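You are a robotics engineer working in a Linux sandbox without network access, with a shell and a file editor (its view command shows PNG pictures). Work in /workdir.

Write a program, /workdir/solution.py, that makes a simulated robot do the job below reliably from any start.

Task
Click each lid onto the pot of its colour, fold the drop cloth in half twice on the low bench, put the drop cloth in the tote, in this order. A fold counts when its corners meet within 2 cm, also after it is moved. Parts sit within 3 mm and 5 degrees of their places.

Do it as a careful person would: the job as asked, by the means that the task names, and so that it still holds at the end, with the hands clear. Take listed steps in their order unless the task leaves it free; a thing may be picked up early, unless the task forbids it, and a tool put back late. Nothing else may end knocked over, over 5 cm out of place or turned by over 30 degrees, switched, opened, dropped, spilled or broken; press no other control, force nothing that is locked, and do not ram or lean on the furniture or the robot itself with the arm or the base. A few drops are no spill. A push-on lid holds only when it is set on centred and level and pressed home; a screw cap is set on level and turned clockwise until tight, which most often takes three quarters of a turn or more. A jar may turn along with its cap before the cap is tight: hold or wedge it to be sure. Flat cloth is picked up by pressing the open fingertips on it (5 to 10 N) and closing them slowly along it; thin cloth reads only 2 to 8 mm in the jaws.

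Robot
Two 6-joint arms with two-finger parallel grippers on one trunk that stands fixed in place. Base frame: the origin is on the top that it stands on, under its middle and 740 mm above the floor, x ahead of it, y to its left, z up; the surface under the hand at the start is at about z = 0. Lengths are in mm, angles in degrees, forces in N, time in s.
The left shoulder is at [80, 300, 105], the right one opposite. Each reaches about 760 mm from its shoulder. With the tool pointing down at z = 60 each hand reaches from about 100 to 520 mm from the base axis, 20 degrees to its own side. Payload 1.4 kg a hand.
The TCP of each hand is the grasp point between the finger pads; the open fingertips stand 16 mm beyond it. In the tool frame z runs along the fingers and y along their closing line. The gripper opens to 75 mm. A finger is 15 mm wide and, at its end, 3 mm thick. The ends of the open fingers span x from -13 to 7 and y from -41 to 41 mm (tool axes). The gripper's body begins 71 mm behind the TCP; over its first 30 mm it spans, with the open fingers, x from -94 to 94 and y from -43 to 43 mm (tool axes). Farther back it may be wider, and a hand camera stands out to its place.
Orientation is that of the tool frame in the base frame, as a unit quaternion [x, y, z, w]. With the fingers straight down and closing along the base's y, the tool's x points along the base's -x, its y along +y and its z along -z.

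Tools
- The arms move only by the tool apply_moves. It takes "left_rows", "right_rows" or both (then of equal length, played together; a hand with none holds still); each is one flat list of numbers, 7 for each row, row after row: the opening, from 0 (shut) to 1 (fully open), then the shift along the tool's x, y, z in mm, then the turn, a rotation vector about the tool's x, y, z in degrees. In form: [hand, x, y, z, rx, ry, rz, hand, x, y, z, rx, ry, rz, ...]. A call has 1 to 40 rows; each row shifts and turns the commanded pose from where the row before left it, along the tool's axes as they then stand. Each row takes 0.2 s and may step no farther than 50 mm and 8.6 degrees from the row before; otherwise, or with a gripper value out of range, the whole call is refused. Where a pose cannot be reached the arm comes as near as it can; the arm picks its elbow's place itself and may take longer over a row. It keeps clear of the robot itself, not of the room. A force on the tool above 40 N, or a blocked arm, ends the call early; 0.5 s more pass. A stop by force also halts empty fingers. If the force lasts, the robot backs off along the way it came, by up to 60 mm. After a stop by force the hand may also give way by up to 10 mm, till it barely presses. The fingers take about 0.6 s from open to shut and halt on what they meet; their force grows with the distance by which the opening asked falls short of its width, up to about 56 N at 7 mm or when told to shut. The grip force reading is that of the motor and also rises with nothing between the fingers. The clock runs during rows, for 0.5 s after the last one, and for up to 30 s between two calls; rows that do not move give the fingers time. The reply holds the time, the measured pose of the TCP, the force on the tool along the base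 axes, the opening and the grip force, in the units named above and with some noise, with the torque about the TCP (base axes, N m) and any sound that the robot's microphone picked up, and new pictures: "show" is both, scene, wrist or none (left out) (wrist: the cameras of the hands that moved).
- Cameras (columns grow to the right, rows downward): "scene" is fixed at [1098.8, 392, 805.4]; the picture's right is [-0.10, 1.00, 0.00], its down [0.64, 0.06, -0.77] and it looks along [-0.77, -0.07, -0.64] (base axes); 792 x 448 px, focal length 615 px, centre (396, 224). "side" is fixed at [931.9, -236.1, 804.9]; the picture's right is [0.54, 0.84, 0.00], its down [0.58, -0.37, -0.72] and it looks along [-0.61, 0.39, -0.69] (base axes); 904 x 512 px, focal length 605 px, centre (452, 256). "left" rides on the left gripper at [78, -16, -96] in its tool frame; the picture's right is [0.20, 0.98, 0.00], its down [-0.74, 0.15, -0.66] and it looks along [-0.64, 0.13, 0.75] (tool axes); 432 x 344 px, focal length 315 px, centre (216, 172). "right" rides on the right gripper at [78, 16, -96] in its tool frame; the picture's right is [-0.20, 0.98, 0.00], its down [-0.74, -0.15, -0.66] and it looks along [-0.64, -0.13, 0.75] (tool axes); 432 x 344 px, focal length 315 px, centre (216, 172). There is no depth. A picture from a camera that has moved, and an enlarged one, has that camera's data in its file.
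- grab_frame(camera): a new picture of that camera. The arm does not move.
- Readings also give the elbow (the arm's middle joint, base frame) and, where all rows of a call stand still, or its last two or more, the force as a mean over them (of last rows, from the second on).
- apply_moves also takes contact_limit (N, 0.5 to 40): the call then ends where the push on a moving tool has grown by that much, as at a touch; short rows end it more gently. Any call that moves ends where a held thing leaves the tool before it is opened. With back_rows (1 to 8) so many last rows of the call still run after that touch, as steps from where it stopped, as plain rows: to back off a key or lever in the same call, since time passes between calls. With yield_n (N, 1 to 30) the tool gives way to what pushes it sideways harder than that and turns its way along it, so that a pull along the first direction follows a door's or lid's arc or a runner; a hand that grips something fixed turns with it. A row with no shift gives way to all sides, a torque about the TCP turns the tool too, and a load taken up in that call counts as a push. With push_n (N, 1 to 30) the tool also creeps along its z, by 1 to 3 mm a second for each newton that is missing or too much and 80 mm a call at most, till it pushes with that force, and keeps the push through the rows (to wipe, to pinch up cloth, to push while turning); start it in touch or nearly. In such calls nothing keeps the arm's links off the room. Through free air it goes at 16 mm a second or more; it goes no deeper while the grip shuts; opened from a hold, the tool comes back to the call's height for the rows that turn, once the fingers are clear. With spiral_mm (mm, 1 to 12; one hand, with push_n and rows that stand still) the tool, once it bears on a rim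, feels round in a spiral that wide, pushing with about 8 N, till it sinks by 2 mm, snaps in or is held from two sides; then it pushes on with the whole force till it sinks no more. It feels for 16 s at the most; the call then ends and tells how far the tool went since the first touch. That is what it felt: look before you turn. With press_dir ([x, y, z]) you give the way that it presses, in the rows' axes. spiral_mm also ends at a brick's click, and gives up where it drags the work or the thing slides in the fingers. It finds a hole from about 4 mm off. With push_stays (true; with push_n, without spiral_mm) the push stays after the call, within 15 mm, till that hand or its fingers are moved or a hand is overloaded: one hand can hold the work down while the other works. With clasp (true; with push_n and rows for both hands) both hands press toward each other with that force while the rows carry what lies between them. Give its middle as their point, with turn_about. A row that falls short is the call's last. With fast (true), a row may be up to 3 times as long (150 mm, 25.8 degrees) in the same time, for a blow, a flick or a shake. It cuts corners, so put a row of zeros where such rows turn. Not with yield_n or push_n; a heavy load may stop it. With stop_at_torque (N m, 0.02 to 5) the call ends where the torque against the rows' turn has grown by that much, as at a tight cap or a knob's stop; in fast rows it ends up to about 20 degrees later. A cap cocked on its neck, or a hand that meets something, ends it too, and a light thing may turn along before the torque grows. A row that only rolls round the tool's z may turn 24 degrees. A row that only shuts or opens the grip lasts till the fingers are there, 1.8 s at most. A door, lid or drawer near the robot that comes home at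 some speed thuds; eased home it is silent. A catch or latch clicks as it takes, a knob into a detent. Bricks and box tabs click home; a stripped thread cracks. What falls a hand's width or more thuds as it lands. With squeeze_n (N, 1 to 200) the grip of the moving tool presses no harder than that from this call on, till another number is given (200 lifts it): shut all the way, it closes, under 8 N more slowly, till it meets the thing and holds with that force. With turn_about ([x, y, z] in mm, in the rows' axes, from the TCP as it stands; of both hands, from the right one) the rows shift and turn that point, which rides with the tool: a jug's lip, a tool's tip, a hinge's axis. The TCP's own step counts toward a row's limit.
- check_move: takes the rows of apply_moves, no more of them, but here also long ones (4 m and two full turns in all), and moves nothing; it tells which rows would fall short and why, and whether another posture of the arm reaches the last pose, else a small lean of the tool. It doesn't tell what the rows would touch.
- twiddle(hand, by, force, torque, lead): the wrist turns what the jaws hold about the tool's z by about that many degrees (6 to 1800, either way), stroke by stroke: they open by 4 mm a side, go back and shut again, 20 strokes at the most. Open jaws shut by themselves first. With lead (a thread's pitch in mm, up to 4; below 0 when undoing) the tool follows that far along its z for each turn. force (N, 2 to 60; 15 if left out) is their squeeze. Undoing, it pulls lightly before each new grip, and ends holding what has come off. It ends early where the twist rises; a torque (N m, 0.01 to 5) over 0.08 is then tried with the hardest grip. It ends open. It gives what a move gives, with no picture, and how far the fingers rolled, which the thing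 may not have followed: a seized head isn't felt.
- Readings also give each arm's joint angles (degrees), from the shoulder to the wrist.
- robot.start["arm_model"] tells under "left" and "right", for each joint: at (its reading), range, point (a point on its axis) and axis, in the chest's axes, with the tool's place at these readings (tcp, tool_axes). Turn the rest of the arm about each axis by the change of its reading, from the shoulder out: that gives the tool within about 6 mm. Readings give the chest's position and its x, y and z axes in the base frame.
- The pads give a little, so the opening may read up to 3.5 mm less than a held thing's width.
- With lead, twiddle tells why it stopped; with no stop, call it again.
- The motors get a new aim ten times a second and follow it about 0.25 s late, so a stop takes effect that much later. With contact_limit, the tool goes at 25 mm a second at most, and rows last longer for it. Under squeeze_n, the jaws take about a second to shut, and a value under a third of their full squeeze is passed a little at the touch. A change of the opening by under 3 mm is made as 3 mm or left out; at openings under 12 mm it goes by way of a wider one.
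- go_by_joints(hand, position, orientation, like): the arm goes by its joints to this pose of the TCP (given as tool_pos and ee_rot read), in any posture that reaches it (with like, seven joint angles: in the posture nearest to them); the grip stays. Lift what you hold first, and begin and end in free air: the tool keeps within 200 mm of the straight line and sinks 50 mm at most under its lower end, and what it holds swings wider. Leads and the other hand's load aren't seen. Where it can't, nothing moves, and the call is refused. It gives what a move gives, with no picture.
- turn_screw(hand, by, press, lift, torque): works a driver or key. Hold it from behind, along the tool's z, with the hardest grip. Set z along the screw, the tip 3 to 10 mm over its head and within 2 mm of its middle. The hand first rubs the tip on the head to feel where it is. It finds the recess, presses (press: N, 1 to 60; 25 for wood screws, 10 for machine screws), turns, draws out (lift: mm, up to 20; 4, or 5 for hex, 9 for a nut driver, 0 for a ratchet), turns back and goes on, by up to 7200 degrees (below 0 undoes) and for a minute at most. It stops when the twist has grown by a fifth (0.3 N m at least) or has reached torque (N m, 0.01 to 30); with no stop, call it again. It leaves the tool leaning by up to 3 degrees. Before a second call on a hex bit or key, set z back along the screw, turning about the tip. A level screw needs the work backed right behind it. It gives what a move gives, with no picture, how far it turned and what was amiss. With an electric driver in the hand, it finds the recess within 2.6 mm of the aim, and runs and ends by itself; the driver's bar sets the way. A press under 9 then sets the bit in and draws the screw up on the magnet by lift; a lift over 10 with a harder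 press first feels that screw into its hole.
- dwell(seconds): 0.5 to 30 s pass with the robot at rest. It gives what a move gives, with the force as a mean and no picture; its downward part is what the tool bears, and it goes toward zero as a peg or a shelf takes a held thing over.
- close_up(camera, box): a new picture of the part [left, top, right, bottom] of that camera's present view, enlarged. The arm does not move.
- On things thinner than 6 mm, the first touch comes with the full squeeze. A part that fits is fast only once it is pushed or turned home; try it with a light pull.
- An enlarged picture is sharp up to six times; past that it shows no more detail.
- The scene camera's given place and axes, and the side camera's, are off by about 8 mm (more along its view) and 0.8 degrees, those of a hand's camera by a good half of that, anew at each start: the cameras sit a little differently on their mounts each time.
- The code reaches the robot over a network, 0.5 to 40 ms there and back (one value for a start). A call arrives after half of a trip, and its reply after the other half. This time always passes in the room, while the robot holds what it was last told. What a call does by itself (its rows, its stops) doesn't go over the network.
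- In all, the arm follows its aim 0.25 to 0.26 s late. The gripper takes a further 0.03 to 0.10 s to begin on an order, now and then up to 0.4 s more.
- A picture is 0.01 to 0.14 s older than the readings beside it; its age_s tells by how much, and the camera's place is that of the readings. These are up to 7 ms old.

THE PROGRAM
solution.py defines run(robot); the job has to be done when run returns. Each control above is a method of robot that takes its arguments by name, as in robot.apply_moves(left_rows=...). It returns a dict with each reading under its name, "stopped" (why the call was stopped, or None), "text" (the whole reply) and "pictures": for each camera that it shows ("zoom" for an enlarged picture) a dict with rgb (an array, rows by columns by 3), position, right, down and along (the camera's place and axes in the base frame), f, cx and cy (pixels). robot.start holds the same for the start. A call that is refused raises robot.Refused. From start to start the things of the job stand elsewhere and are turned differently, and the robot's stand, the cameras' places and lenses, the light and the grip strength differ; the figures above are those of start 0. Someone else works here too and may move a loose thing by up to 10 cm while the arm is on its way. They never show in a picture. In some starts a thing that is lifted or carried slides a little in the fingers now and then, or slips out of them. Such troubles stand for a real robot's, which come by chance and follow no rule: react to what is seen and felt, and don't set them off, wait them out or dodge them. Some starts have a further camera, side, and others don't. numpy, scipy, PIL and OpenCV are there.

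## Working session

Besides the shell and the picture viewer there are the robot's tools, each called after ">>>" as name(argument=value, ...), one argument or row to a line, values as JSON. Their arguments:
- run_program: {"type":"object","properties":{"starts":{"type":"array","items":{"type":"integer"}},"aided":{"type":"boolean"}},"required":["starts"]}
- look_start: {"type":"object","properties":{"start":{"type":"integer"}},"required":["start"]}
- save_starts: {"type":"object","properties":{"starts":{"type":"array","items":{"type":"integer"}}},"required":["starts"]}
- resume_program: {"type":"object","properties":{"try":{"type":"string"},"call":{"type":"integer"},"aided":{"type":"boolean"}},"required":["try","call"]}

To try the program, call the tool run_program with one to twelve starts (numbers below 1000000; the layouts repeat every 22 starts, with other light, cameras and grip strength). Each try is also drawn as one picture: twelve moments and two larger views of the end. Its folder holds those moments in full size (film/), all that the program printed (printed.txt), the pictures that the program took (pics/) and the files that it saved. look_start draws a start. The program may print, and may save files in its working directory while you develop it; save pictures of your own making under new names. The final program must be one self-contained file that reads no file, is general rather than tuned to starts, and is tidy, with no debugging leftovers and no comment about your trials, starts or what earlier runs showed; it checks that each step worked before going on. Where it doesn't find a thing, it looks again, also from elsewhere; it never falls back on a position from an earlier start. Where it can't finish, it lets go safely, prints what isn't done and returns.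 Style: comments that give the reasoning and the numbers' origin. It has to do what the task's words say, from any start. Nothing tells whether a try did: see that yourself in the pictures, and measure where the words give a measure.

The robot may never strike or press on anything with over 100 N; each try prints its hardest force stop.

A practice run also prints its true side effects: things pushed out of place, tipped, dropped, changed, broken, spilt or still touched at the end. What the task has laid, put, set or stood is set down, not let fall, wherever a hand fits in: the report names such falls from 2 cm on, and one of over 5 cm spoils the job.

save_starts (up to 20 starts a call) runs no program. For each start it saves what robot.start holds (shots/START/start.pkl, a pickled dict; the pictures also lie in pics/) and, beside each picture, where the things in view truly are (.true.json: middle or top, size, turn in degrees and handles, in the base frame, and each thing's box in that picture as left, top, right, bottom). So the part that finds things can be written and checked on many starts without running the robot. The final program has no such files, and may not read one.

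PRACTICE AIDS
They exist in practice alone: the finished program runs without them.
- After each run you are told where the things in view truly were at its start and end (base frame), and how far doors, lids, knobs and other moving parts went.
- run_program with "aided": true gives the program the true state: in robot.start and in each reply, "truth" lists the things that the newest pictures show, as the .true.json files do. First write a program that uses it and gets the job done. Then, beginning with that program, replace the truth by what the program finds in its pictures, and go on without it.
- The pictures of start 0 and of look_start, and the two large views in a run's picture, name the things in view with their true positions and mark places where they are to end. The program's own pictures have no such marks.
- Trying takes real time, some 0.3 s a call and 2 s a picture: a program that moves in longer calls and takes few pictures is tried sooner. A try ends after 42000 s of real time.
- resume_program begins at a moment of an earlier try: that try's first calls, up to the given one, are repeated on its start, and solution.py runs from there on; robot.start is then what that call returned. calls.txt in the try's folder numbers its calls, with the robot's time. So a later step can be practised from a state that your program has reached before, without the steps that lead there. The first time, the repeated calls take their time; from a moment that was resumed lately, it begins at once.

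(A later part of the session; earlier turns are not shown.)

```bash
cd /workdir; cat src/j_stow.py src/z_run.py; cat exp/lab_iron.py | cut -c1-200
```

```text
# ----------------------------------------------------------------------------
# Stowing: only one arm reaches into the tote. Hung from one hand the layers would fan out,
# so the hand drags the cloth over the rim, where friction keeps them together. It leads the
# cloth by the second fold's open end, where the fold joins what the fingers do not get.
# ----------------------------------------------------------------------------

# A packet is the frame of the folded cloth's middle. Its leading corner lies at -QUARTER.
QUARTER = np.array([WIDTH / 4, HALF_LONG / 2])
TRAIL = heading(QUARTER)  # dragged, the cloth trails this far off the packet's way ahead
HITCH = 180.0  # and it turns like a trailer of this length
# The fingertips' way from the tote's middle: toward its far wall, along it, and up. The open
# corners run 140 mm to the side and must still cross the near wall. The last legs swing the
# cloth round, till its long side lies along the tote's. A lower hand would draw the tote along.
WAY_IN = ((-150, 0, 92), (-80, 18, 105), (0, 38, 110))
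WAY_ROUND = ((58, 72, 105), (78, 112, 75), (80, 120, 28))


class Stower(Folder):
    def packet_of(self, lower):
        frame, width = self.frame_of(lower)
        return Frames(frame(-QUARTER[0], width / 2), frame.yaw + np.pi, -frame.side)

    @staticmethod
    def packet_corner(packet, side):
        """The leading corner (-1) or the open ones (1)."""
        return Corner(packet(-QUARTER[0], side * QUARTER[1]), packet.yaw - side * packet.side * np.pi / 4)

    def tote_frame(self, side):
        """The tote's middle, with the way ahead to its far long wall."""
        ahead = self.tote.axes[:, 1] * np.sign(self.tote.axes[:, 1] @ (self.tote.place - self.middle))
        return Frames(at_height(self.tote.place, 0), heading(ahead), side)

    # -- lining the cloth up with the tote --------------------------------------

    def find_packet(self, expected):
        """The folded cloth as the fixed cameras show it, about there."""
        self.among(self.drapes(50), lambda: self.park(square_round(expected.origin, 120, 60, 0)))
        charts = [self.chart(shot, expected.origin, 270, 2.5, 2 * LAYER)
                  for shot in self.fixed_shots(box_corners(expected.origin, [250, 250, 5]))]
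        ahead, across, turned = grid(*[np.arange(-100, 101, 5)] * 2, np.arange(-69, 70, 3) * DEG)
        packets = Frames(expected(ahead, across), expected.yaw + turned, expected.side)
        pairs = [(QUARTER * (out + at * out[::-1]) - 9 * out, QUARTER * (out + at * out[::-1]) + 9 * out)
                 for out in RING[::12, :2] for at in np.linspace(-0.8, 0.8, 7)]
        fits = outline_fits(charts, packets, pairs)
        best = fits > fits.max() - 1
        note('packet', fits.max(), best.sum(), packets.origin[best].mean(0), packets.yaw[best].mean() / DEG, 'expected', expected.origin, expected.yaw / DEG)
        if fits.max() < 9:
            return expected
        return Frames(packets.origin[best].mean(0), packets.yaw[best].mean(), expected.side)

    def strain_of_stow(self, packets):
        """The leading corner should point where the way into the tote begins, and be easy to take."""
        tote, corner = self.tote_frame(packets.side), self.packet_corner(packets, -1)
        pull = packets.yaw + packets.side * TRAIL + np.pi
        bearing = heading(tote(*WAY_IN[1]) - packets.origin)
        slant = packets.side * wrap(bearing - tote.yaw) / DEG
        return (np.abs(wrap(pull - bearing)) / (5 * DEG) + np.maximum(np.abs(slant - 12) - 10, 0) / 3
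                + shortfall(self.room(corner.place), 50, -np.inf) / 3
                + np.minimum(self.strain_at_bench(self.stower, scoop(26).place(corner), corner.inward,
                                                  20, True, 69, alone=True)[0], 60) / 2)

    def plan_packet(self, packet):
        """Where the cloth is best turned toward the tote. The hand that does it has to stand
        upright, and the corners sweep a circle of 151 mm."""
        places = self.frames(np.zeros(1), 15).origin
        reach = norm((places - self.near.base)[:, :2])
        pull = heading(self.tote_frame(packet.side)(*WAY_IN[1]) - places)
        cost = (shortfall(self.room(places), 175, 120) / 4 + shortfall(-reach, -420, -500) / 6
                + shortfall(reach, 260, 200) / 8 + norm(places - packet.origin) / 40)
        packets = Frames(places, pull + np.pi - packet.side * TRAIL, packet.side)[np.isfinite(cost)]
        cost = cost[np.isfinite(cost)] + self.strain_of_stow(packets)
        note('goal', packets.origin[cost.argmin()], packets.yaw[cost.argmin()] / DEG, cost.min())
        return packets[[cost.argmin()]]

    def shove(self, packet, shift, angle):
        """The near hand's open fingertips press on the cloth's middle, and slide or turn it."""
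        arm, shares = self.near, np.linspace(0, 1, 13)
        yaw, lean = grid(np.arange(0, 360, 10), np.arange(-10, 41, 5))
        tools = tool_axes(yaw[:, None] * DEG + shares * angle, lean[:, None] * DEG + 0 * shares)
        tips = packet.origin + 3 * LAYER * UP + shares[:, None] * shift
        low, high = (arm.for_tip(tips + up * UP, tools) for up in (0, 40))
        cost = (shortfall(np.minimum(arm.room_in_joints(low), arm.room_in_joints(high)).min(1) / DEG, 20, 5) / 2
                + shortfall(self.clearance(arm, low, JAW, touch=30).min(1), 25, 8) / 3 + np.abs(lean) / 4)
        best = cost.argmin()
        note('shove', shift, angle / DEG, 'cost', cost[best], yaw[best], lean[best])
        if np.isinf(cost[best]):
            return packet
        self.set_jaws({arm: JAW})
        self.among(self.drapes(35), lambda: self.travel(arm, high[best, 0]))
        self.follow({arm: joint_line(arm.q, low[best, 0])}, 60, rest=1)
        # Under 10 N the cloth drags on the bench with about 4 N.
        self.bear(arm, 3 * unit(shift) - 10 * UP)
        self.follow({arm: low[best]}, 100, rest=1)
        note('shoved', arm.tip - tips[-1], self.reply[arm.name + '_force'])
        self.bear(arm, 0 * UP, 2)
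        self.dip(arm, -50)
        see(self, 'shoved')
        return self.find_packet(Frames(at_height(arm.tip, 0), packet.yaw + 0.8 * angle, packet.side))

    def line_up(self, packet):
        """Slides the cloth to where there is room, and turns it. Both at once would wrinkle it."""
        for _ in range(6):
            goal = self.plan_packet(packet)
            now = Frames(packet.origin[None], np.array([packet.yaw]), packet.side)
            shift, angle = goal.origin[0] - packet.origin, wrap(goal.yaw[0] - packet.yaw)
            note('strain', self.strain_of_stow(now), self.strain_of_stow(goal))
            if self.strain_of_stow(now)[0] < self.strain_of_stow(goal)[0] + 5:
                break
            if norm(shift) > 35 or abs(angle) < 12 * DEG:
                packet = self.shove(packet, shift, 0.0)
            else:
                packet = self.shove(packet, 0 * shift, np.clip(1.1 * angle, -100 * DEG, 100 * DEG))
        return packet

    # -- over the rim -----------------------------------------------------------

    def drag(self, arm, stops, tail):
        """Leads the cloth through these stops. The hand turns along with the cloth, whose tail
        is at first in this place. Gives where it is then."""
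        tip, postures = arm.tip, [arm.q]
        for stop in stops:
            for tip in np.linspace(tip, stop, 10):
                tail = tip + HITCH * unit(at_height(tail - tip, 0))
            postures.append(self.upright(arm, stop, heading(tail - tip) + arm.hold.yaw, postures[-1]))
        note('clear', self.clearance(arm, through(postures, 12), touch=30).min())
        if not self.follow({arm: through(postures, 12)}, 90, rest=1):
            raise Trouble(f"the cloth was not carried through: {self.stop}")
        see(self, 'stow')
        return tail

    def cloth_on_rim(self):
        """How long a part of the tote's rim shows its colour to no fixed camera."""
        tote, middle = self.tote, Tote.HALF - Tote.WALL / 2
        turning = np.array([(1, 1), (-1, 1), (-1, -1), (1, -1), (1, 1)]) * middle
        rim = tote.place + np.c_[through(turning, 25), np.full(100, Tote.HEIGHT)] @ tote.axes.T
        seen, blue = np.zeros((2, 100), bool)
        for shot in self.fixed_shots(box_corners(tote.place + 30 * UP, [220, 200, 30])):
            keep(self, shot, 'rim')
            near = rim[:, None] + np.vstack([4 * RING[::12], 9 * RING[::12], -8 * UP])
            seen |= shot.sees(rim)
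            blue |= shot.sees(rim) & (shot.sample(shot.scores["blue"], near).max(1) > 0.4)
        note('rim', seen.sum(), np.flatnonzero(seen & ~blue))
        return (seen & ~blue).mean() * 4 * middle.sum()

    def stow(self, lower):
        """Puts the folded cloth in the tote, and sees that its corners still meet. Gives what is amiss."""
        self.look_for_tote()
        arm, packet = self.stower, self.line_up(self.find_packet(self.packet_of(lower)))
        corner, tote = self.packet_corner(packet, -1), self.tote_frame(packet.side)
        # The hand faces away from its base when it is over the tote.
        back = along(corner.inward) @ (tote(*WAY_IN[0]) - arm.base) < 0
        corner = self.take_stack(arm, corner, scoop(26, np.pi * back), layered=True, spread=20)
        see(self, 'scooped')
        first = arm.tip - 40 * along(corner.inward)
        first[2] = np.clip(130 - self.from_tote(first), 25, 90)
        stops = [tote(*stop) for stop in WAY_IN if stop[0] > tote.measure(first)[0]]
        tail = self.drag(arm, [first, *stops], packet.origin)
        self.find_tote(self.tote.place)
        tote = self.tote_frame(packet.side)
        tail = self.drag(arm, [tote(*stop) for stop in WAY_ROUND], tail)
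        # Raising the hand draws the cloth's tail in.
        for up in (130, 170):
            if self.cloth_on_rim() <= 25:
                break
            self.drag(arm, [at_height(arm.tip, up), arm.tip], tail)
        yaw = heading(tail - arm.tip) - packet.side * TRAIL
        packet = Frames(at_height(arm.tip + 125 * unit(tail - arm.tip), 0), yaw, packet.side)
        self.lift_off([arm])
        self.stowed = True
        self.carry({arm: [at_height(arm.tip - 30 * unit(at_height(arm.tip - arm.base, 0)), 130)]})
        save(self, 'in', packet=packet)
        self.look_for_tote()
        see(self, 'stowed')
        gap = self.square_up(arm, self.packet_corner(packet, 1), 4, 12)[1]
        self.carry({arm: [at_height(arm.tip, max(arm.tip[2], 130))]})
        self.look_for_tote()
        see(self, 'end')
        if self.cloth_on_rim() > 25:
            self.begin_anew("the cloth hangs over the tote's rim")
            return ["the cloth hangs over the tote's rim"]
        self.insist_on(gap)
        return [] if gap <= GAP_ALLOWED else ["the cloth's corners are not seen to meet"]


# ----------------------------------------------------------------------------
# The job
# ----------------------------------------------------------------------------

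def put_cloth_away(worker):
    """Gives what could not be done. After a setback the cloth is taken up as it lies."""
    for attempt in itertools.count(1):
        try:
            if not any(arm.hold for arm in worker.arms):
                worker.look_for_tote()
            return worker.stow(worker.fold_again(worker.fold_once()))
        except SETBACKS as trouble:
            note('TROUBLE', trouble, '' if isinstance(trouble, Trouble) else traceback.format_exc())
            see(worker, 'trouble')
            last = worker.reply["clock"] > PATIENCE or attempt > 60
            with suppress(*SETBACKS):
                worker.regroup(last)
            if last:
                return [f"the cloth is not folded and stowed: {trouble}"]


def run(robot):
    worker = Stower(robot)
    worker.survey()
    undone = worker.fit_lids()
    save(worker, 'lids')
    undone += put_cloth_away(worker)
    print("Not done: " + "; ".join(undone) if undone else "Done.")
def offs(m,text,f,arm):
    m.hand_shot(arm)
    if not [t for t in m.robot.truth if t['name']=='drop cloth']: m.fixed_shots()
    c=truth_corners(m);R=turn(2,f.yaw)
    note('  #',text,'0->3',(c[3]-c[0])@R,'1->2',(c[2]-c[1])@R,'0->1',(c[1]-c[0])@R,'c0',c[0])
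def iron(m,arm,places,yaw,f,force=10):
    m.set_jaws({arm:JAW})
    for k,place in enumerate(places):
        tool=m.plan_touch(arm,place,yaw,spread=5,both_ways=True,opening=75)
        if k==0: m.among(m.drapes(35),lambda:m.travel(arm,arm.for_tip(place+42*UP,tool)))
        else: m.follow({arm:joint_line(arm.q,arm.for_tip(place+42*UP,tool))},150)
        m.straight(arm,place+9*UP-tool@TIP,tool,speed=60,rest=1);m.bear(arm,-force*UP);m.wait(arm,2)
        keep(m,m.hand_shot(arm),'iron');offs(m,'pressed %s'%(arm.tip-place),f,arm)
        m.bear(arm,0*UP,2);m.dip(arm,-40);offs(m,'lifted',f,arm)
_shut=Hands.shut_on_cloth;FOLLOW=[None]
_close=Spreader.close_on
def close_on(s,arm,corner,pinch,tool):
    FOLLOW[0]=along(corner.inward) if pinch.tilt>3*DEG else None
    return _close(s,arm,corner,pinch,tool)
def shut(s,arm,force):
    if FOLLOW[0] is not None:
        line=at_height(arm.pose[1][:,1],0);s.draw_finger(arm,(arm.opening-13)*line*np.sign(line@FOLLOW[0]))
    return _shut(s,arm,force)
Spreader.close_on=close_on;Hands.shut_on_cloth=shut
def sq(s,arm,corner,layers,wanted):
    c,o=s.measure_stack(arm,corner,layers);return c,norm(o)
Folder.square_up=sq
```

```bash
cd /workdir; cat src/f_hands.py; cat exp/lab_nip.py; cat exp/util.py
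```

```text
# ----------------------------------------------------------------------------
# Handling cloth: where the fingertips go matters, the hand's attitude less
# ----------------------------------------------------------------------------

def posture(arm, tip, wish, seed, rounds=4):
    """Joint angles near the seed that bring the fingertips there, with the tool's axes as
    near to the wish as the joints' ranges let them be."""
    q = seed.copy()
    low, high = arm.ends(9 * DEG)
    high[2] = 45 * DEG  # bent further, the elbow brings the hand too near the arm's foot
    for _ in range(rounds):
        points, axes, tool = arm.chain(q)
        at = points[6] + tool @ TIP
        excess = np.clip(q, low, high) - q
        # Weights in mm per radian: attitude, joint ends, size of the step.
        slopes = np.vstack([np.cross(axes, at - points[:6]).T, 8 * axes.T,
                            np.diag(40.0 * (excess != 0)), 6 * np.eye(6)])
        misfit = np.r_[tip - at, 8 * to_rotvec(wish @ tool.T), 40 * excess, np.zeros(6)]
        step = np.linalg.lstsq(slopes, misfit, rcond=None)[0]
        q += step / max(1, np.abs(step).max() / (4 * DEG))
    return q


def through(stops, count):
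    """So many points on each leg of the way through these stops."""
    return np.vstack([np.linspace(a, b, count + 1)[1:] for a, b in zip(stops, stops[1:])])


def blend(start, end, shares):
    """Tool axes so far on the way from start to end."""
    return start @ from_rotvec(to_rotvec(start.swapaxes(-1, -2) @ end) * np.clip(shares, 0, 1)[:, None])


def yaw_of(tool):
    """The yaw of tool_axes."""
    return heading(tool[..., 1]) - np.pi / 2


def shortfall(value, wanted, least):
    """A cost that grows as a value falls below what is wanted; endless below the least."""
    return np.where(value < least, np.inf, np.maximum(wanted - value, 0))


class Layer:
    """Cloth that lies anywhere on the bench up to this height."""

    def __init__(self, height):
        self.height = height

    def distance(self, points):
        return points[..., 2] - self.height


class Drape:
    """Cloth that hangs from a hand."""

    def __init__(self, tip):
        self.tip = tip

    def distance(self, points):
        return post_distance(points, self.tip, 45, self.tip[2] - 20)


class Hands(LidFitter):
    stowed = False  # whether the cloth lies in the tote

    # -- planning -------------------------------------------------------------

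    def from_front(self, points):
        """How far these places lie from the bench's front edge, 230 mm beyond the board's middle."""
        return self.board_pose[0][0] + 230 - points[..., 0]

    def from_tote(self, points):
        return box_distance(points, self.tote.place, heading(self.tote.axes[:, 0]), np.r_[Tote.HALF, 999])

    def room(self, points, overhang=0.0):
        """How far these places lie from all that stands on the bench, and from its front edge."""
        if self.stowed:
            return -self.from_tote(points) - Tote.WALL
        # The board is 310 by 170 mm. What stands on it keeps 15 mm from its edge.
        middle, yaw = self.board_pose
        above, points = points[..., 2] > 25, at_height(points, 0)
        gaps = [box_distance(points, middle, yaw, [155, 85, 999]) + 15 * above,
                self.from_tote(points), self.from_front(points) + overhang, points[..., 0] + 60,
                norm(points) - 60]
        gaps += [box_distance(points, at_height(arm.base, 0), 0, [45, 105, 999])
                 for arm in self.arms]
        gaps += [norm(points - at_height(lid.place, 0)) - Lid.RADIUS for lid in self.lids.values()]
        return np.min(gaps, 0)

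    def room_for_fingers(self, places, tools, opening):
        return np.minimum(*(self.room(places + side * (opening / 2 + 4) * tools[..., 1])
                            for side in (-1, 1)))

    @staticmethod
    def bulge(arm, tools, way, opening):
        """How far the hand stands out beyond its fingertips in this direction."""
        spheres = arm.hand_bulk(opening)
        return ((unit(way)[..., None, :] @ tools)[..., 0, :] @ (spheres[:, :3] - TIP).T
                + spheres[:, 3]).max(-1)

    def strain_aloft(self, arm, tips):
        """The cost of holding the fingertips at these places (N, 3) in the air."""
        leans = np.arange(0, 121, 12)
        tools = tool_axes(heading(tips - arm.base)[:, None] + 0 * leans, leans * DEG)
        q = arm.for_tip(tips[:, None], tools)
        cost = shortfall(arm.room_in_joints(q) / DEG, 20, 8) / 2 + leans / 60
        q = q[np.arange(len(q)), cost.argmin(1)]
        return (cost.min(1) + shortfall(self.clearance(arm, q, 0), 45, 15) / 10
                + shortfall(norm((tips - arm.base)[:, :2]), 270, 205) / 20
                + np.where(tips[:, 2] < 95, shortfall(self.from_tote(tips), 60, 25) / 8, 0))

    def strain_at_bench(self, arm, places, yaws, spread=30, both_ways=False, opening=50,
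                        fence=None, alone=False):
        """For each place the cost and the tool axes of the easiest way to touch it, facing
        within so many degrees of its yaw (or, both ways, of the opposite one). A fence is the
        way from there to where the other hand will be."""
        places, yaws = np.atleast_2d(places), np.atleast_1d(yaws)
        single = len(places) == 1
        off, back, lean = grid(np.arange(-spread, spread + 1, 5 if single else 15),
                               np.arange(1 + both_ways), np.arange(-20, 46, 5 if single else 10))
        tools = tool_axes(yaws[:, None] + (off + 180 * back) * DEG, lean * DEG + 0 * yaws[:, None])
        q = np.array([arm.for_tip(places[:, None] + up * UP, tools) for up in (0, 45)])
        cost = shortfall(arm.room_in_joints(q).min(0) / DEG, 14, 4)
        cost += np.abs(lean - 8) / 8 + np.abs(off) / 5 + 4 * back
        cost += shortfall(self.room_for_fingers(places[:, None], tools, opening), 25, 10) / 3
        if fence is not None:
            fence = np.atleast_2d(fence)[:, None]
            cost += shortfall(norm(fence) / 2 - self.bulge(arm, tools, fence, opening), 32, 20) / 2
        rows, best = np.arange(len(places))[:, None], np.argsort(cost)[:, :150 if single else 5]
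        q, cost = q[:, rows, best], cost[rows, best]
        cost += shortfall(self.clearance(arm, q[0], opening, touch=30), 25, 4) / 3
        if single and not alone:
            cost += shortfall(self.gap_between(arm, q).min(0), 35, 8) / 3
        return cost.min(1), tools[rows[:, 0], best[rows[:, 0], cost.argmin(1)]]

    def plan_touch(self, arm, place, yaw, **options):
        cost, tools = self.strain_at_bench(arm, place, yaw, **options)
        if np.isinf(cost[0]):
            raise Trouble(f"the cloth lies out of the {arm.name} hand's reach")
        return tools[0]

    # -- moving ---------------------------------------------------------------

    def tip_path(self, arm, tips, wish=None):
        """A joint path along these fingertip places. The attitude goes over to a new wish,
        and as the hand rises to fingers that point outward, which reach highest."""
        # The wrist cannot hold the hand up right in front of its own foot.
        out = (tips - arm.base) * [1, 1, 0]
        tips = tips + unit(out) * np.maximum(np.minimum(215, 120 + tips[:, 2] / 2) - norm(out), 0)[:, None]
        old, arm.wish = arm.wish, arm.wish if wish is None else wish
        lows = pose_line((UP, old), (UP, arm.wish), len(tips) + 1)[1][1:]
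        # Rolled so, the jaws lie flat in the plane of the hanging cloth.
        roll = -70 * DEG * np.sin(arm.hold.yaw) if arm.hold else 0.0
        highs = tool_axes(heading(tips - arm.base), 70 * DEG + 0 * tips[:, 2]) @ turn(2, roll)
        axes = blend(lows, highs, (tips[:, 2] - 130) / 380)
        path = [arm.q]
        for tip, wanted in zip(tips, blend(arm.pose[1], axes, np.arange(1, len(tips) + 1) / 20)):
            path.append(posture(arm, tip, wanted, path[-1]))
        place, tool = arm.forward(np.array(path[1:]))
        if norm(place + tool @ TIP - tips).max() > 40:
            raise Trouble(f"the {arm.name} arm cannot reach")

    def carry(self, ways, wishes=None, speed=150.0, rest=0, ease=(2, 3)):
        """Moves these arms' fingertips together through their stops."""
        paths = {arm: self.tip_path(arm, through([arm.tip, *stops], max(4, 48 // len(stops))),
                                    (wishes or {}).get(arm)) for arm, stops in ways.items()}
        arm = next(iter(paths))
        note('carry', {a.name: ways[a][-1] for a in ways}, 'gap', self.gap_between(arm, paths[arm], paths.get(self.other(arm))).min(), 'clear', [int(self.clearance(a, paths[a], touch=60).min()) for a in paths])
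        if not self.follow(paths, speed, rest, ease):
            raise Trouble(f"the cloth was not carried through: {self.stop}")

    def among(self, cloth, move):
        """Makes a free move that also keeps off the cloth."""
        things, self.things = self.things, self.things + cloth
        try:
            return move()
        finally:
            self.things = things

    def look_at(self, arm, target, yaw, cloth, distance=270):
        """A picture of a place from about that far, as steep as can be, facing about this way;
        None if the camera cannot get there."""
        off, lean, far = grid(np.arange(-90, 91, 15), np.arange(-25, 46, 10),
                              np.arange(220, 461, 40))
        tools, mount = tool_axes(yaw + off * DEG, lean * DEG), self.mounts[arm]
        sight = tools @ (mount.ray(mount.size * [0.5, 0.28]) @ mount.tool)
        q = arm.inverse(target - far[:, None] * sight - tools @ mount.mount[0], tools)
        cost = np.abs(off) / 12 + np.abs(far - distance) / 30 + 12 * (1 + sight[:, 2])
        cost += shortfall(arm.room_in_joints(q) / DEG, 12, 4)
        # Pots and tote, 62 mm high, should not stand in the line of sight.
        cost += shortfall(self.room(target + 62 * sight / sight[:, 2:]), 45, -np.inf) / 6

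        def go():
            free = np.flatnonzero(self.is_free(arm, q, 20))
            for k in free[np.argsort(cost[free])][:8]:
                path = self.route(arm, q[k])
                if path is not None and self.follow({arm: path}, 260):
                    return self.hand_shot(arm)
            return None

        return self.among(cloth, go)

    def press_on(self, arm, place, tool, force):
        """From just above: presses the fingertips on the cloth. False if one stands on a thing."""
        self.straight(arm, place + 7 * UP - tool @ TIP, tool, speed=50, rest=1)
        self.settle(arm, place + 6 * UP, 3, 3)
        self.dip(arm, arm.tip[2] - place[2])
        self.bear(arm, -force * UP)
        arm.wish = tool
        note('pressed', arm.tip - place, self.reply[arm.name + '_force'], 'level', np.arcsin(arm.pose[1][2, 1]) / DEG)
        # The joints' friction adds up to 7 N to what the press reads.
        if self.reply[arm.name + "_force"][2] > force + 11:
            self.bear(arm, 0 * UP, 2)
            return False
        return True

    def shut_on_cloth(self, arm, force):
        # Under squeeze_n the jaws shut slowly, and then keep squeezing as the cloth gives.
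        # Rows that stand quite still would each wait for the fingers.
        stir = np.outer(np.arange(8) % 2, np.eye(6)[5]) * 0.3 * DEG
        if not self.send({arm: arm.aim + stir}, {arm: np.zeros(8)}, squeeze_n=50):
            self.bear(arm, -force * UP)
            self.send({arm: [arm.aim] * 2}, squeeze_n=50)
        self.bear(arm, 0 * UP, 2)
        note('shut', arm.tip, arm.opening, arm.squeeze)
        return arm.opening >= 0.6  # empty jaws read 0, a single layer about 1.5 mm

    def draw_finger(self, arm, stroke):
        """Narrows the jaws while the hand moves along, so that one fingertip stays where it is
        and the other makes this stroke. The jaws follow only steps of over 3 mm."""
        shares = np.linspace(0, 1, int(norm(stroke) / 3.5) + 1)[1:]
        shares, (place, tool) = np.r_[shares, 1, 1], arm.pose
        aims = self.aims_for(arm, arm.inverse(place + np.outer(shares, stroke) / 2, tool))
        self.send({arm: aims}, {arm: (arm.opening - shares * norm(stroke)) / JAW})
def setup(robot,run='085_start19',name='short'):
    m=load(robot,run,Stower,name);m.take(robot.start)
    for a in m.arms: a.wound=np.zeros(6);a.push=np.zeros(3)
    return m
def put(m):
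    frame=m.plan_fold();frame.origin=frame(15)
    lower=m.double_over(frame,WIDTH,m.strain_at_edge,both_ways=True)
    f,width=m.frame_of(lower)
    m.carry_edge(f,width,m.span_of(width),[(130,80),(145,30)],speed=130)
    m.let_go(m.arms,45)
    return frame,lower
def mknip(side,inner,follow,tilt,outer=9):
    o=inner+outer;i=inner-o/2
    return Pinch(i,o,i+follow*o/2,side*90*DEG,tilt*DEG)
def trial(m,lower,ps):
    f,width=m.frame_of(lower)
    for arm in (m.far,m.near):
        note('TRIAL',arm.name,ps)
        lower[arm]=m.take_stack(arm,lower[arm],mknip(f.side,*ps),spread=15,both_ways=True,fence=m.fence(arm,f,width-20))
    start={a:at_height(a.tip,0) for a in m.arms}
    m.carry({a:[start[a]+110*UP+50*along(f.yaw)] for a in m.arms})
    m.carry({a:[start[a]+30*UP+10*along(f.yaw),start[a]+7*UP] for a in m.arms},speed=90,rest=1)
    for a in m.arms: see(m,'down',a,lower[a])
    m.lift_off(m.arms)
    for a in m.arms: see(m,'rel',a,lower[a])
def square(m,arm,corner,top,low,layers=2,force=4,more=3,**options):
    m.hand_shot(arm);c=truth_corners(m);d=at_height(c[top]-c[low],0)
    off=np.clip(wrap(heading(d)-corner.inward),-45*DEG,45*DEG);w=along(corner.inward+off);n=d@w
    note('SQUARE',arm.name,'d',d@turn(2,corner.inward),'n',n)
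    if n<5: return
    o=n+30;p=Pinch(o/2-2,o,0,90*DEG,np.arctan(1.5*layers/o))
    tool,chart=m.approach(arm,Corner(corner.place,corner.inward+off),p,spread=15,both_ways=True,**options)
    seen=chart.stack(corner,30) or corner;see(m,'before',arm,seen,False)
    tool=from_rotvec(np.cross(w,UP)*p.tilt)@tool
    m.press_on(arm,p.place(Corner(seen.place,heading(w))),tool,force);see(m,'pressed',arm,seen)
    y=at_height(tool[:,1],0);y*=np.sign(y@w)
    m.draw_finger(arm,-(n+more)*y);see(m,'drawn',arm,seen)
    m.bear(arm,0*UP,2);m.dip(arm,-40);see(m,'after',arm,seen)
def fold1(m):
    frame=m.plan_fold();frame.origin=frame(15)
    lower=m.double_over(frame,WIDTH,m.strain_at_edge,both_ways=True)
    width=m.change_ends(lower)
    lower=m.double_over(frame,width,m.strain_of_both_folds)
    m.set_down_on(lower);see(m,'folded')
    for a in m.arms: see(m,'rel',a,lower[a])
    m.pat(lower);see(m,'patted')
    return lower
CLOSE=[True]
def V(*a): return np.array(a,float)
def truth_corners(m): return np.array([t for t in m.robot.truth if t['name']=='drop cloth'][0]['own_corners'])
def see(m,text,arm=None,corner=None,shoot=True):
    if arm:
        if not (m.robot.truth and CLOSE[0]): return
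        if shoot: keep(m,m.hand_shot(arm),text)
        c=truth_corners(m);R=turn(2,corner.inward);ks=np.flatnonzero(norm(c-corner.place)<70)
        return note('  #',text,arm.name,'tip',(arm.tip-corner.place)@R,'o',arm.opening,{int(k):((c[k]-corner.place)@R).round().astype(int).tolist() for k in ks})
    if not m.robot.truth: return note('##',text,'t=%.0f'%m.reply['clock'])
    t=[]
    for s in m.fixed_shots():
        keep(m,s,text);t=[t for t in m.robot.truth if t['name']=='drop cloth'] or t
    if not t: note('##',text,'not in view');return
    c=np.array(t[0]['own_corners'])
    note('##',text,'t=%.0f'%m.reply['clock'],c.astype(int).tolist(),'sides',norm(c-np.roll(c,-1,0)).astype(int),[(a.name[0],int(norm(c-a.tip).argmin()),int(norm(c-a.tip).min()),a.opening,'F' if a.hold.fit else 'N' if a.hold.neat else 'r') for a in m.arms if a.hold])
```

```bash
cd /workdir; cat src/g_chart.py
```

```text
# ----------------------------------------------------------------------------
# Seeing the cloth on the bench
# ----------------------------------------------------------------------------

HEM = 9.0  # a dark stitch line runs this far inside each edge


class Corner:
    """A corner of the cloth's outline; inward is the heading of its bisector. So much of each
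    edge as blunt tells is missing next to the apex, where the tip is tucked under."""

    def __init__(self, place, inward, blunt=0.0):
        self.place, self.inward, self.blunt = at_height(place, 1.0), inward, blunt
        self.angle = 90 * DEG
        self.straight = 0.0  # the share of the worse edge that lies on a line
        self.hems = np.zeros(2)  # how dark the stitch lines are, right and left

    def edge(self, side):
        """The way along the right (-1) or left (1) edge, and the way out over it."""
        way = self.inward + side * self.angle / 2
        return along(way), along(way + side * np.pi / 2)

    @property
    def square(self):
        return abs(self.angle - 90 * DEG) < 14 * DEG and self.straight > 0.6

    @property
    def hemmed(self):
        """Only a true corner that lies about flat shows the stitch line along both edges."""
        return self.hems.min() > 0.013

    @property
    def flat(self):
        return self.hemmed and 55 < self.angle / DEG < 117 and self.straight > 0.25

    @property
    def likely(self):
        """Worth a closer look; from afar the stitches are faint."""
        return self.flat or self.square and (self.hems.min() > 0.005 or self.hems.max() > 0.02)

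    def __repr__(self):
        return '%s(%s in %.0f angle %.0f straight %.2f hems %s)' % ('Blunt' if self.blunt else 'Corner', self.place[:2], self.inward / DEG, self.angle / DEG, self.straight, self.hems * 100)


class Chart:
    """A square of the bench as seen from above, drawn from one picture."""

    def __init__(self, shot, centre, half, room, step=1.0, z=1.0, on_blue=False):
        self.shot, self.step = shot, step
        count = len(np.arange(-half, half + 1, step))
        self.places = square_round(centre, half, step, z).reshape(count, count, 3)
        # Things up to the pots' and the tote's height may stand in the line of sight.
        way = shot.place - self.places
        self.seen = shot.sees(self.places)
        for up in (0, 30, 62):
            self.seen &= room(self.places + way * up / way[..., 2:]) > 4
        blur = max(0.6, 0.5 * step / shot.mm_per_pixel(centre))
        rgb = cv2.GaussianBlur(shot.rgb.astype(np.float32), (0, 0), blur)
        red, self.light, blue = (np.log(shot.sample(rgb[..., c], self.places) + 6) for c in range(3))
        # Cloth that faces up is about 0.25 paler than the wood. The weight of red is the one
        # at which the warm sun and its shadows cancel.
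        self.pale = blue - 0.75 * red
        self.pale -= self.level_of_wood()
        if on_blue:
            self.pale = 0.25 * (1 - shot.sample(shot.scores["blue"], self.places))
        self.cloth = np.clip((self.pale - 0.05) / 0.12, 0, 1) * self.seen

    def level_of_wood(self):
        """A plane through the commonest low values; sheen and lens shade tilt it."""
        if self.seen.sum() < 200:
            return 0.0
        offsets = (self.places - self.places.mean((0, 1)))[..., :2] / 100
        terms = np.dstack([offsets, np.ones(self.seen.shape)])
        level = np.percentile(self.pale[self.seen], 30)
        for _ in range(5):
            wood = self.seen & (np.abs(self.pale - level) < 0.08)
            a = terms[wood]
            level = terms @ np.linalg.solve(a.T @ a + np.diag([0.03, 0.03, 1e-6]) * (len(a) + 1),
                                            a.T @ self.pale[wood])
        return level

    def at(self, image, points):
        index = (np.asarray(points) - self.places[0, 0]) / self.step
        return map_coordinates(image, [index[..., 0], index[..., 1]], float, order=1)

    def corner_fits(self, places, headings, lengths):
        """How well right angles at these places, facing these ways, part cloth from wood. An
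        edge counts as far as both its sides are in view; 12 mm of it give a fit of 0.7."""
        fits = []
        for way in headings:
            sides = []
            for side in (-1, 1):
                ahead, out = Corner(UP, way).edge(side)
                edge = places[:, None] + lengths[:, None] * ahead
                inner, outer = edge - 3.5 * out, edge + 4 * out
                seen = self.at(self.seen, inner) * self.at(self.seen, outer)
                steps = (self.at(self.cloth, inner) - self.at(self.cloth, outer)) * seen
                beyond = places[:, None] + np.arange(-9, 4, 4)[:, None] * ahead + 4 * out
                sides.append(steps.sum(1) / (seen.sum(1) + 1.2) - 0.3 * self.at(self.cloth, beyond).mean(1))
            fits.append(np.minimum(*sides))
        return np.array(fits)

    def stack(self, expected, reach):
        """The outline's corner where several layers lie on each other, or None."""
        places = square_round(expected.place, reach, max(1.5, reach / 35), 1.0)
        headings = expected.inward + np.arange(-21, 22, 3) * DEG
        fits = self.corner_fits(places, headings, np.arange(7, 56, 4))
        way, k = np.nonzero(fits > fits.max() - 0.06)
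        close = norm(places[k] - places[fits.max(0).argmax()]) < 12
        corner = Corner(places[k[close]].mean(0), headings[way[close]].mean())
        corner.hems = np.array([self.stitches(corner, side) for side in (-1, 1)])
        note('stack', fits.max(), corner, 'expected', expected.place)
        return corner if fits.max() > 0.5 else None

    def top_corner(self, outline):
        """Where a stack's top layer has its corner, or None if that is turned over or far off.
        Of all the dark lines there, its two stitch lines are the innermost."""
        steps = np.arange(0, 95, 0.5)
        right, left = (Corner(UP, outline.inward).edge(side)[0] for side in (-1, 1))
        apart = max(2.0, 2.2 * self.shot.mm_per_pixel(outline.place))
        fits = []
        for ahead, across in ((right, left), (left, right)):
            points = outline.place + steps[:, None, None] * ahead + steps[:, None] * across
            middle, *sides = (self.at(self.light, points + k * apart * across) for k in (0, -1, 1))
            dark = np.clip((np.minimum(*sides) - middle) / 0.03 - 0.3, 0, 1) * self.at(self.seen, points)
            # How well a wavy line runs on from each place, over the next 20 mm or so.
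            fit = np.zeros_like(dark)
            for k in range(len(steps) - 2, -1, -1):
                fit[k] = 0.975 * maximum_filter1d(fit[k + 1], 1 + k % 2 * 2) + 0.025 * dark[k]
            fits.append(fit)
        fit = np.minimum(fits[0], fits[1].T)
        peaks = (fit >= cv2.dilate(fit, np.ones((13, 13)))) & (fit > 0.46)
        note('top fit', fit.max(), fit[peaks] * 100)
        if not peaks.any():
            return None
        return outline.place + (steps[max(np.argwhere(peaks), key=sum)] - HEM) @ [right, left]

    def best_fits(self, apexes, headings, blunt):
        """The four best corners with their apex in this mask."""
        every = max(1, round((2 + blunt / 20) / self.step))
        places = self.places[::every, ::every][apexes[::every, ::every]]
        fits = self.corner_fits(places, headings, blunt + np.arange(7, 40, 4))
        found = []
        while fits.size and fits.max() > 0.45 and len(found) < 4:
            way, k = np.unravel_index(fits.argmax(), fits.shape)
            found.append(self.refine(Corner(places[k], headings[way], blunt)))
            fits[:, norm(places - places[k]) < 22] = 0
        return found

    def corners(self, near, reach, inward, spread):
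        """The corners within reach of a place that face about this way, the best first."""
        cloth = (self.cloth > 0.5).astype(np.uint8)
        rim = cv2.morphologyEx(cloth, cv2.MORPH_GRADIENT, np.ones((5, 5), np.uint8)) > 0
        outside = np.minimum(cv2.distanceTransform(1 - cloth, cv2.DIST_L2, 3), 99) * self.step
        within = self.seen & (norm((self.places - near)[..., :2]) < reach)
        headings = inward + np.arange(-spread, spread + DEG, 8 * DEG)
        found = self.best_fits(within & rim, headings, 0)
        for corner in self.best_fits(within & (outside > 4) & (outside < 24), headings, 22):
            corner.place += (self.at(outside, corner.place[None]) - 3) * along(corner.inward)
            if corner.flat and corner.square and all(norm(corner.place - other.place) > 25
                                                     for other in found if other.flat):
                found.append(corner)
        return sorted(found, key=lambda c: (c.flat, c.square), reverse=True)

    def refine(self, corner):
        """Lays the corner's two edges on the steepest steps from cloth to wood."""
        lengths = corner.blunt + np.arange(5, 46, 1.5)
        for reach in (6, 3):
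            steps = np.arange(-reach - 2, reach + 2.1, 0.5)
            lines, shares = [], []
            for side in (-1, 1):
                ahead, out = corner.edge(side)
                points = corner.place + lengths[:, None, None] * ahead + steps[:, None] * out
                pale = self.at(self.pale, points)
                drop = pale[:, :-6] - pale[:, 6:]
                found = steps[3:-3][drop.argmax(1)]
                seen = self.at(self.seen, points).min(1) > 0.9
                sharp = seen & (drop.max(1) > 0.06)
                weights, line = sharp.astype(float), np.zeros(2)
                terms = np.c_[np.ones(len(lengths)), lengths / 25]
                for _ in range(4):
                    weighted = terms.T * weights
                    line = np.linalg.solve(weighted @ terms + 0.02 * np.eye(2), weighted @ found)
                    weights = sharp / (1 + (found - terms @ line) ** 2)
                shares.append((weights > 0.35).sum() / max(seen.sum(), 14))
                lines.append((corner.place + line[0] * out, unit(ahead + line[1] / 25 * out)))
            (a, right), (b, left) = lines
            shift = np.linalg.solve(np.c_[right[:2], -left[:2]], (b - a)[:2])[0]
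            corner.place, corner.inward = a + shift * right, heading(right + left)
            corner.angle, corner.straight = np.arccos(right @ left), min(shares)
        corner.hems = np.array([self.stitches(corner, side) for side in (-1, 1)])
        return corner

    def stitches(self, corner, side):
        """How much darker than its two sides the best wavy line just inside an edge is."""
        ahead, out = corner.edge(side)
        points = (corner.place + (0.7 * corner.blunt + np.arange(13, 47, 1.5))[:, None, None] * ahead
                  - (HEM + np.arange(-5, 6.1, 0.5))[:, None] * out)
        apart = max(2.0, 2.2 * self.shot.mm_per_pixel(corner.place)) * out
        middle, *sides = (self.at(self.light, points + k * apart) for k in (0, -1, 1))
        seen = self.at(self.seen, points).min(1) > 0.9
        # Clipped, so that a short, dark crease does not pass for a line.
        sums = np.zeros(points.shape[1])
        for darkness in np.clip(np.minimum(*sides) - middle, -0.02, 0.03)[seen]:
            sums = darkness + maximum_filter1d(sums, 3)
        return sums.max() / max(seen.sum(), 12)

    def disc(self, radius):
        return cv2.getStructuringElement(cv2.MORPH_ELLIPSE, (2 * round(radius / self.step) + 1,) * 2)

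    def silhouette(self):
        """Where crumpled cloth hides the wood, and where that can be told. Its shaded sides
        are not pale, but sharp edges enclose them. The wood's grain runs along y."""
        smooth = cv2.GaussianBlur(self.pale, (0, 0), 1.5 / self.step)
        slope_x, slope_y = np.gradient(smooth, self.step)
        slope = np.hypot(0.5 * slope_x, slope_y)
        sure = cv2.erode(self.seen.astype(np.uint8), self.disc(5)) > 0
        grain = np.median(slope[sure]) if sure.any() else 0
        mask = sure & ((slope > max(0.012, 5 * grain)) | (smooth > 0.13))
        mask = cv2.morphologyEx(mask.astype(np.uint8), cv2.MORPH_CLOSE, self.disc(6))
        mask = cv2.erode(binary_fill_holes(mask).astype(np.uint8), self.disc(2))
        return cv2.morphologyEx(mask, cv2.MORPH_OPEN, self.disc(4)), sure


def cloth_places(charts):
    """The largest patch that most of these charts show as cloth. What stands high above the
    bench falls on other places in each view, and is voted out."""
    masks, sure = np.array([chart.silhouette() for chart in charts]).swapaxes(0, 1)
    cloth = (masks & sure).sum(0) > 0.6 * sure.sum(0)
    labels = cv2.connectedComponents(cv2.dilate(cloth.astype(np.uint8), charts[0].disc(8)))[1]
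    largest = np.bincount(labels[cloth], minlength=1).argmax()
    return charts[0].places[cloth & (labels == largest)]
```

```bash
cd /workdir; cat src/b_motion.py; cat mk.sh cl.sh full.sh; cat dev/nt.sh dev/ov.sh
```

```text
# ----------------------------------------------------------------------------
# Moving the arms
# ----------------------------------------------------------------------------

ROW_SHIFT, ROW_TURN = 49.0, 8.4 * DEG  # just under what apply_moves allows


def joint_line(q0, q1):
    steps = int(np.abs(q1 - q0).max() / (1.5 * DEG)) + 2
    return np.linspace(q0, q1, steps)


def pose_line(pose0, pose1, steps=None):
    """Places and tool axes on the straight way between two poses."""
    (p0, r0), (p1, r1) = pose0, pose1
    rotvec = to_rotvec(r0.T @ r1)
    steps = steps or int(max(norm(p1 - p0) / 5, norm(rotvec) / (1.5 * DEG))) + 2
    t = np.linspace(0, 1, steps)[:, None]
    return p0 + (p1 - p0) * t, r0 @ from_rotvec(rotvec * t)


def box_distance(points, centre, yaw, half):
    local = np.abs((points - centre) @ turn(2, yaw)) - half
    return norm(np.maximum(local, 0)) + np.minimum(local.max(-1), 0)


def post_distance(points, centre, radius, top):
    """Distance to an upright cylinder that stands on the bench."""
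    out = norm(points[..., :2] - centre[:2]) - radius
    up = points[..., 2] - top
    return np.hypot(np.maximum(out, 0), np.maximum(up, 0)) + np.minimum(np.maximum(out, up), 0)


class Mover:
    """Plays paths of true joint angles, and knows what the arms may run into."""

    def __init__(self, robot):
        self.robot = robot
        self.reply = robot.start
        self.left, self.right = Arm("left", robot.start), Arm("right", robot.start)
        self.arms = (self.left, self.right)
        self.things = []  # each has a method distance(points)
        self.sounds = ""
        self.stop = None  # why the last move was cut short

    def other(self, arm):
        return self.right if arm is self.left else self.left

    # -- clearance ------------------------------------------------------------

    def clearance(self, arm, q, opening=None, ignore=(), touch=0.0):
        """The arm's least gap to the things, the bench and the robot's fixed parts. The
        fingertips' gap to the bench counts as wider by touch."""
        q = np.nan_to_num(q)
        centres, radii = arm.bulk(q, opening)
        gap = centres[..., 2] + touch * (radii < 6)
        for thing in self.things:
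            if thing not in ignore:
                gap = np.minimum(gap, thing.distance(centres))
        # The trunk is a post on a foot. A higher bench with bottles stands behind it. The
        # radii include the 25 mm or so by which check_move keeps off the robot's own parts.
        origin = np.zeros(3)
        gap = np.minimum(gap, post_distance(centres, origin, 85, 115))
        gap = np.minimum(gap, post_distance(centres, origin, 50, 1500))
        gap = np.minimum(gap, centres[..., 0] + 140)
        gap = np.minimum(gap, post_distance(centres, self.other(arm).base, 75, 170))
        own = post_distance(centres[..., LINK_SPHERES:, :], arm.base, 78, 170)
        upper = norm(centres[..., LINK_SPHERES:, None, :] - centres[..., None, 1:4, :])
        own = np.minimum(own, upper.min(-1) - 62)
        # The two spheres at the shoulder never leave the arm's own foot.
        return np.minimum((gap - radii)[..., 2:].min(-1), (own - radii[LINK_SPHERES:]).min(-1))

    def gap_between(self, arm, q, q_other=None):
        """The least gap between this arm at q and the other one."""
        other = self.other(arm)
        a, ra = arm.bulk(np.nan_to_num(q))
        b, rb = other.bulk(other.q if q_other is None else np.nan_to_num(q_other))
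        keep = (ra > 8) | (ra < 2)  # the fingers' middles add nothing here
        d = norm(a[..., keep, None, :] - b[..., None, keep, :]) - ra[keep, None] - rb[keep]
        return d.min((-1, -2)) - 30  # the robot refuses to bring its arms nearer

    def is_free(self, arm, q, gap=15.0, **options):
        q = np.asarray(q)
        free = np.atleast_1d(arm.room_in_joints(q) > 2.5 * DEG)
        q = np.atleast_2d(q)
        if free.any():
            free[free] = self.clearance(arm, q[free], **options) > gap
        if free.any():
            free[free] = self.gap_between(arm, q[free]) > 15
        return free

    # -- playing rows ---------------------------------------------------------

    def send(self, aims, grips=None, **options):
        """Takes each arm's aims, one a row. False if the robot stopped on the way."""
        count = len(next(iter(aims.values())))
        poses = {arm: arm.forward(np.vstack([arm.aim, aims[arm]])) for arm in aims}
        rows = {arm: [] for arm in aims}
        stride = 3 if options.get("fast") else 1
        for k in range(count):
            steps = {arm: (p[k + 1] - p[k], to_rotvec(r[k].T @ r[k + 1]))
                     for arm, (p, r) in poses.items()}
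            parts = int(max(max(norm(shift) / ROW_SHIFT, norm(rotvec) / ROW_TURN)
                            for shift, rotvec in steps.values()) / stride) + 1
            for arm, (shift, rotvec) in steps.items():
                if grips and arm in grips:
                    arm.grip = float(np.clip(grips[arm][k], 0, 1))
                for i in range(parts):
                    axes = poses[arm][1][k] @ from_rotvec(rotvec * i / parts)
                    rows[arm].append([arm.grip, *(shift @ axes / parts), *(rotvec / parts / DEG)])
        for first in range(0, len(next(iter(rows.values()))), 40):
            try:
                self.take(self.robot.apply_moves(**options, **{
                    arm.name + "_rows": np.round(rows[arm][first:first + 40], 4).ravel().tolist()
                    for arm in rows}))
                short = "out of reach" in self.reply["text"]
                self.stop = self.reply["stopped"] or ("out of reach" if short else None)
            except self.robot.Refused as refusal:
                self.stop = str(refusal)
                note('refused', refusal)
            if self.stop:
                for arm in aims:
                    self.reset_aim(arm)
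                return False
        for arm in aims:
            arm.aim = np.array(aims[arm][-1])
        return True

    def reset_aim(self, arm):
        """After a stop the robot's own aim is unknown. Going to where the hand is sets it."""
        try:
            self.take(self.robot.go_by_joints(
                hand=arm.name, position=self.reply[arm.name + "_tool_pos"],
                orientation=self.reply[arm.name + "_ee_rot"]))
        except self.robot.Refused:
            pass
        arm.aim, arm.lead = arm.reading.copy(), np.zeros(6)
        arm.push, arm.wound = np.zeros(3), np.zeros(6)

    def take(self, reply):
        self.reply = reply
        self.sounds += " ".join(line for line in reply["text"].split("\n") if "heard" in line)
        for arm in self.arms:
            arm.read(reply)

    def follow(self, paths, speed=180.0, rest=0, ease=(2, 3)):
        """Plays paths of true joint angles (of equal length) together, at this speed of
        the TCP in mm/s, easing in and out over so many rows."""
        cost = 0
        for arm, path in paths.items():
            if arm.room_in_joints(path).min() < min(arm.room_in_joints(arm.q), 0) - 0.5 * DEG:
                raise Trouble(f"the {arm.name} arm cannot reach")
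            place, tool = arm.forward(path)
            angle = norm(to_rotvec(np.swapaxes(tool[:-1], 1, 2) @ tool[1:]))
            angle = np.maximum(angle, np.abs(np.diff(path, axis=0)).max(1) / 1.5)
            cost = np.maximum(cost, np.maximum(norm(np.diff(place, axis=0)) / (0.2 * speed),
                                               angle / (DEG * np.clip(speed / 25, 3, 7.5))))
        cost = np.r_[0, np.cumsum(cost + 1e-9)]
        rows = np.arange(1, int(cost[-1] + sum(ease) / 2) + 1)
        pace = np.minimum(1, np.minimum(rows / ease[0], rows[::-1] / ease[1]))
        marks = np.cumsum(pace) / pace.sum() * cost[-1]
        marks = np.r_[marks, [marks[-1]] * rest]
        return self.send({arm: self.aims_for(arm, np.stack([np.interp(marks, cost, j) for j in path.T], 1))
                          for arm, path in paths.items()})

    @staticmethod
    def aims_for(arm, path):
        """The motors' aims for these true joint angles. Each joint's leads by its friction."""
        wanted = arm.read_angles(path)
        trail = arm.friction(wanted)
        trail[:, 0] += BACKLASH
        now = arm.reading - [arm.slack, 0, 0, 0, 0, 0]
        # What friction and pressing do not explain of the present lag is sag; it holds nearby.
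        sag = np.clip(arm.aim - arm.reading - arm.lead - arm.wound, -1.5 * DEG, 1.5 * DEG)
        leads = []
        for step, most in zip(np.diff(np.vstack([now, wanted]), axis=0), trail):
            # The lead builds up over the first half degree of a joint's travel.
            arm.lead = np.clip(arm.lead + 4 * step, -most, most)
            arm.slack = np.clip(arm.slack + 4 * step[0], -BACKLASH, BACKLASH)
            leads.append(arm.lead)
        fade = np.exp(-norm(wanted - now) / (40 * DEG))[:, None]
        arm.wound = arm.winding(path[-1])
        return np.clip(wanted + leads + sag * fade + arm.winding(path), arm.low, arm.high)

    def wait(self, arm, rows=2):
        return self.send({arm: [arm.aim] * rows})

    def set_jaws(self, openings, rows=1):
        """Brings the jaws of these arms to these widths in so many rows."""
        grips = {arm: np.linspace(arm.grip, width / JAW, rows + 1)[1:]
                 for arm, width in openings.items()}
        return self.send({arm: [arm.aim] * rows for arm in openings}, grips)

    def straight(self, arm, place, tool=None, speed=120.0, rest=0):
        pose = arm.pose
        line = pose_line(pose, (place, pose[1] if tool is None else tool))
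        return self.follow({arm: arm.inverse(*line)}, speed, rest)

    def nudge(self, arm, shift):
        """A small, exact shift of the fingertips by the three big joints. A joint that turns
        back must first wind its spring through the friction; that is done in parts, so that
        it does not overshoot."""
        step = np.linalg.solve(arm.jacobian(arm.q, arm.tip)[:, :3], shift)
        step[np.abs(step) < 0.04 * DEG] = 0
        way, most = np.sign(step), arm.friction(arm.q)[:3] + [BACKLASH, 0, 0]
        wound = way * arm.lead[:3] / most
        lead = np.where(way == 0, arm.lead[:3], way * most * np.clip(wound + 0.25, 0.25, 1))
        start, before = arm.aim, arm.reading
        aim = start + np.r_[0.9 * step + lead - arm.lead[:3], 0, 0, 0]
        played = self.send({arm: [start + (aim - start) * t for t in (0.5, 0.85, 1, 1)]})
        moved = (arm.reading - before)[:3]
        slack = np.clip(arm.slack + moved[0], -BACKLASH, BACKLASH)
        moved[0] -= slack - arm.slack
        arm.slack = slack
        arm.lead[:3] = np.where(way * moved > 0.05 * DEG, way * most,
                                np.clip(lead + 0.9 * step, -most, most))
        return played

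    def settle(self, arm, tip, tolerance=1.5, tries=4):
        for _ in range(tries):
            error = tip - arm.tip
            pushing = norm(self.reply[arm.name + "_force"]) > 12
            if norm(error) < tolerance or pushing or not self.nudge(arm, error):
                break

    def bear(self, arm, force, rows=3):
        """Winds the joints' springs so that the fingertips push with just this force. A
        plain shift of the soft arm into the work would also drag it sideways."""
        rest, arm.push = arm.aim - arm.wound, force
        arm.wound = arm.winding(arm.q)
        return self.send({arm: np.linspace(arm.aim, rest + arm.wound, rows + 1)[1:]})

    # -- free travel ----------------------------------------------------------

    def route(self, arm, goal):
        """A clear path to the goal: the straight one in the joints, or over postures
        with the hand raised and drawn in."""
        start = arm.q

        def wide_enough(gaps, way):
            """25 mm, or near an end of the way as much as is there."""
            ends = np.minimum(gaps[0] + 0.1 * way, max(gaps[-1], 4) + 0.1 * (way[-1] - way))
            return np.all(gaps > np.minimum(25, ends - 4))

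        def raised(q, shoulder, elbow):
            pitch = min(-8 * DEG, q[1:4].sum() - (shoulder + elbow) * DEG)
            return np.r_[q[0], shoulder * DEG, elbow * DEG, pitch, 0.5 * q[4], q[5]]

        def lifted(q, by):
            return q - np.array([0, by, by, -by / 2, 0, 0]) * DEG

        options = [[]]
        for by in (6, 12, 20):
            options += [[lifted((start + goal) / 2, by)], [lifted(start, by), lifted(goal, by)]]
        for posture in ((0, -15), (-20, 0), (-35, 15)):
            high = [raised(start, *posture), raised(goal, *posture)]
            options += [high, [lifted(start, 8), *high, lifted(goal, 8)]]
        for vias in options:
            stops = [start, *(np.clip(via, *arm.ends(6 * DEG)) for via in vias), goal]
            path = np.vstack([joint_line(a, b) for a, b in zip(stops, stops[1:])])
            way = np.r_[0, np.cumsum(norm(np.diff(arm.forward(path)[0], axis=0)))]
            if (wide_enough(self.clearance(arm, path), way)
                    and wide_enough(self.gap_between(arm, path), way)):
                return path
        return None

    def travel(self, arm, goal, speed=240.0, rest=0):
        for _ in range(2):
            path = self.route(arm, goal)
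            if path is None:
                raise Trouble(f"no clear way for the {arm.name} arm")
            if self.follow({arm: path}, speed, rest):
                return
        raise Trouble(f"the {arm.name} arm was stopped: {self.stop}")
cd /workdir; cat exp/util.py - > exp/_x.py; python3 build.py exp/_x.py
cd /workdir; (sed -n '1,/^def run/p' src/z_run.py | sed '$d'; echo "PATIENCE = ${1:-800}"; cat <<'E'
def main(robot):
    m = Stower(robot)
    m.survey()
    save(m, 'lids')
    print(put_cloth_away(m))
E
) | sh mk.sh
cd /workdir; (sed 's/^def run(robot)/def main(robot)/' src/z_run.py; echo "PATIENCE = ${1:-1200}") | sh mk.sh
cd /workdir; cat runs/$1*/notes.txt | grep -v ': carry' | sed -E "s/sides \[[^]]*\]//; s/, /,/g; s/  +/ /g; s/angle 90 straight 0.00 //" | cut -c1-${2:-170}
for d in runs/$1_*; do echo "== ${d##*/}: $(grep -E '##|TROUBLE' $d/notes.txt | grep -v -E '## (flaps|trouble|hang|half)' | sed -E 's/^([0-9]+): ## /\1 /; s/ t=[0-9]+ \[\[.*\]\] sides \[[^]]*\]//; s/\(.([lr]).,\s*([0-9]), ([0-9]+), [0-9.]+, .([FNr]).\)/\1\2\4/g; s/[][,]//g; s/: TROUBLE/ !!/' | cut -c1-70 | tr '\n' '|')"; done
```

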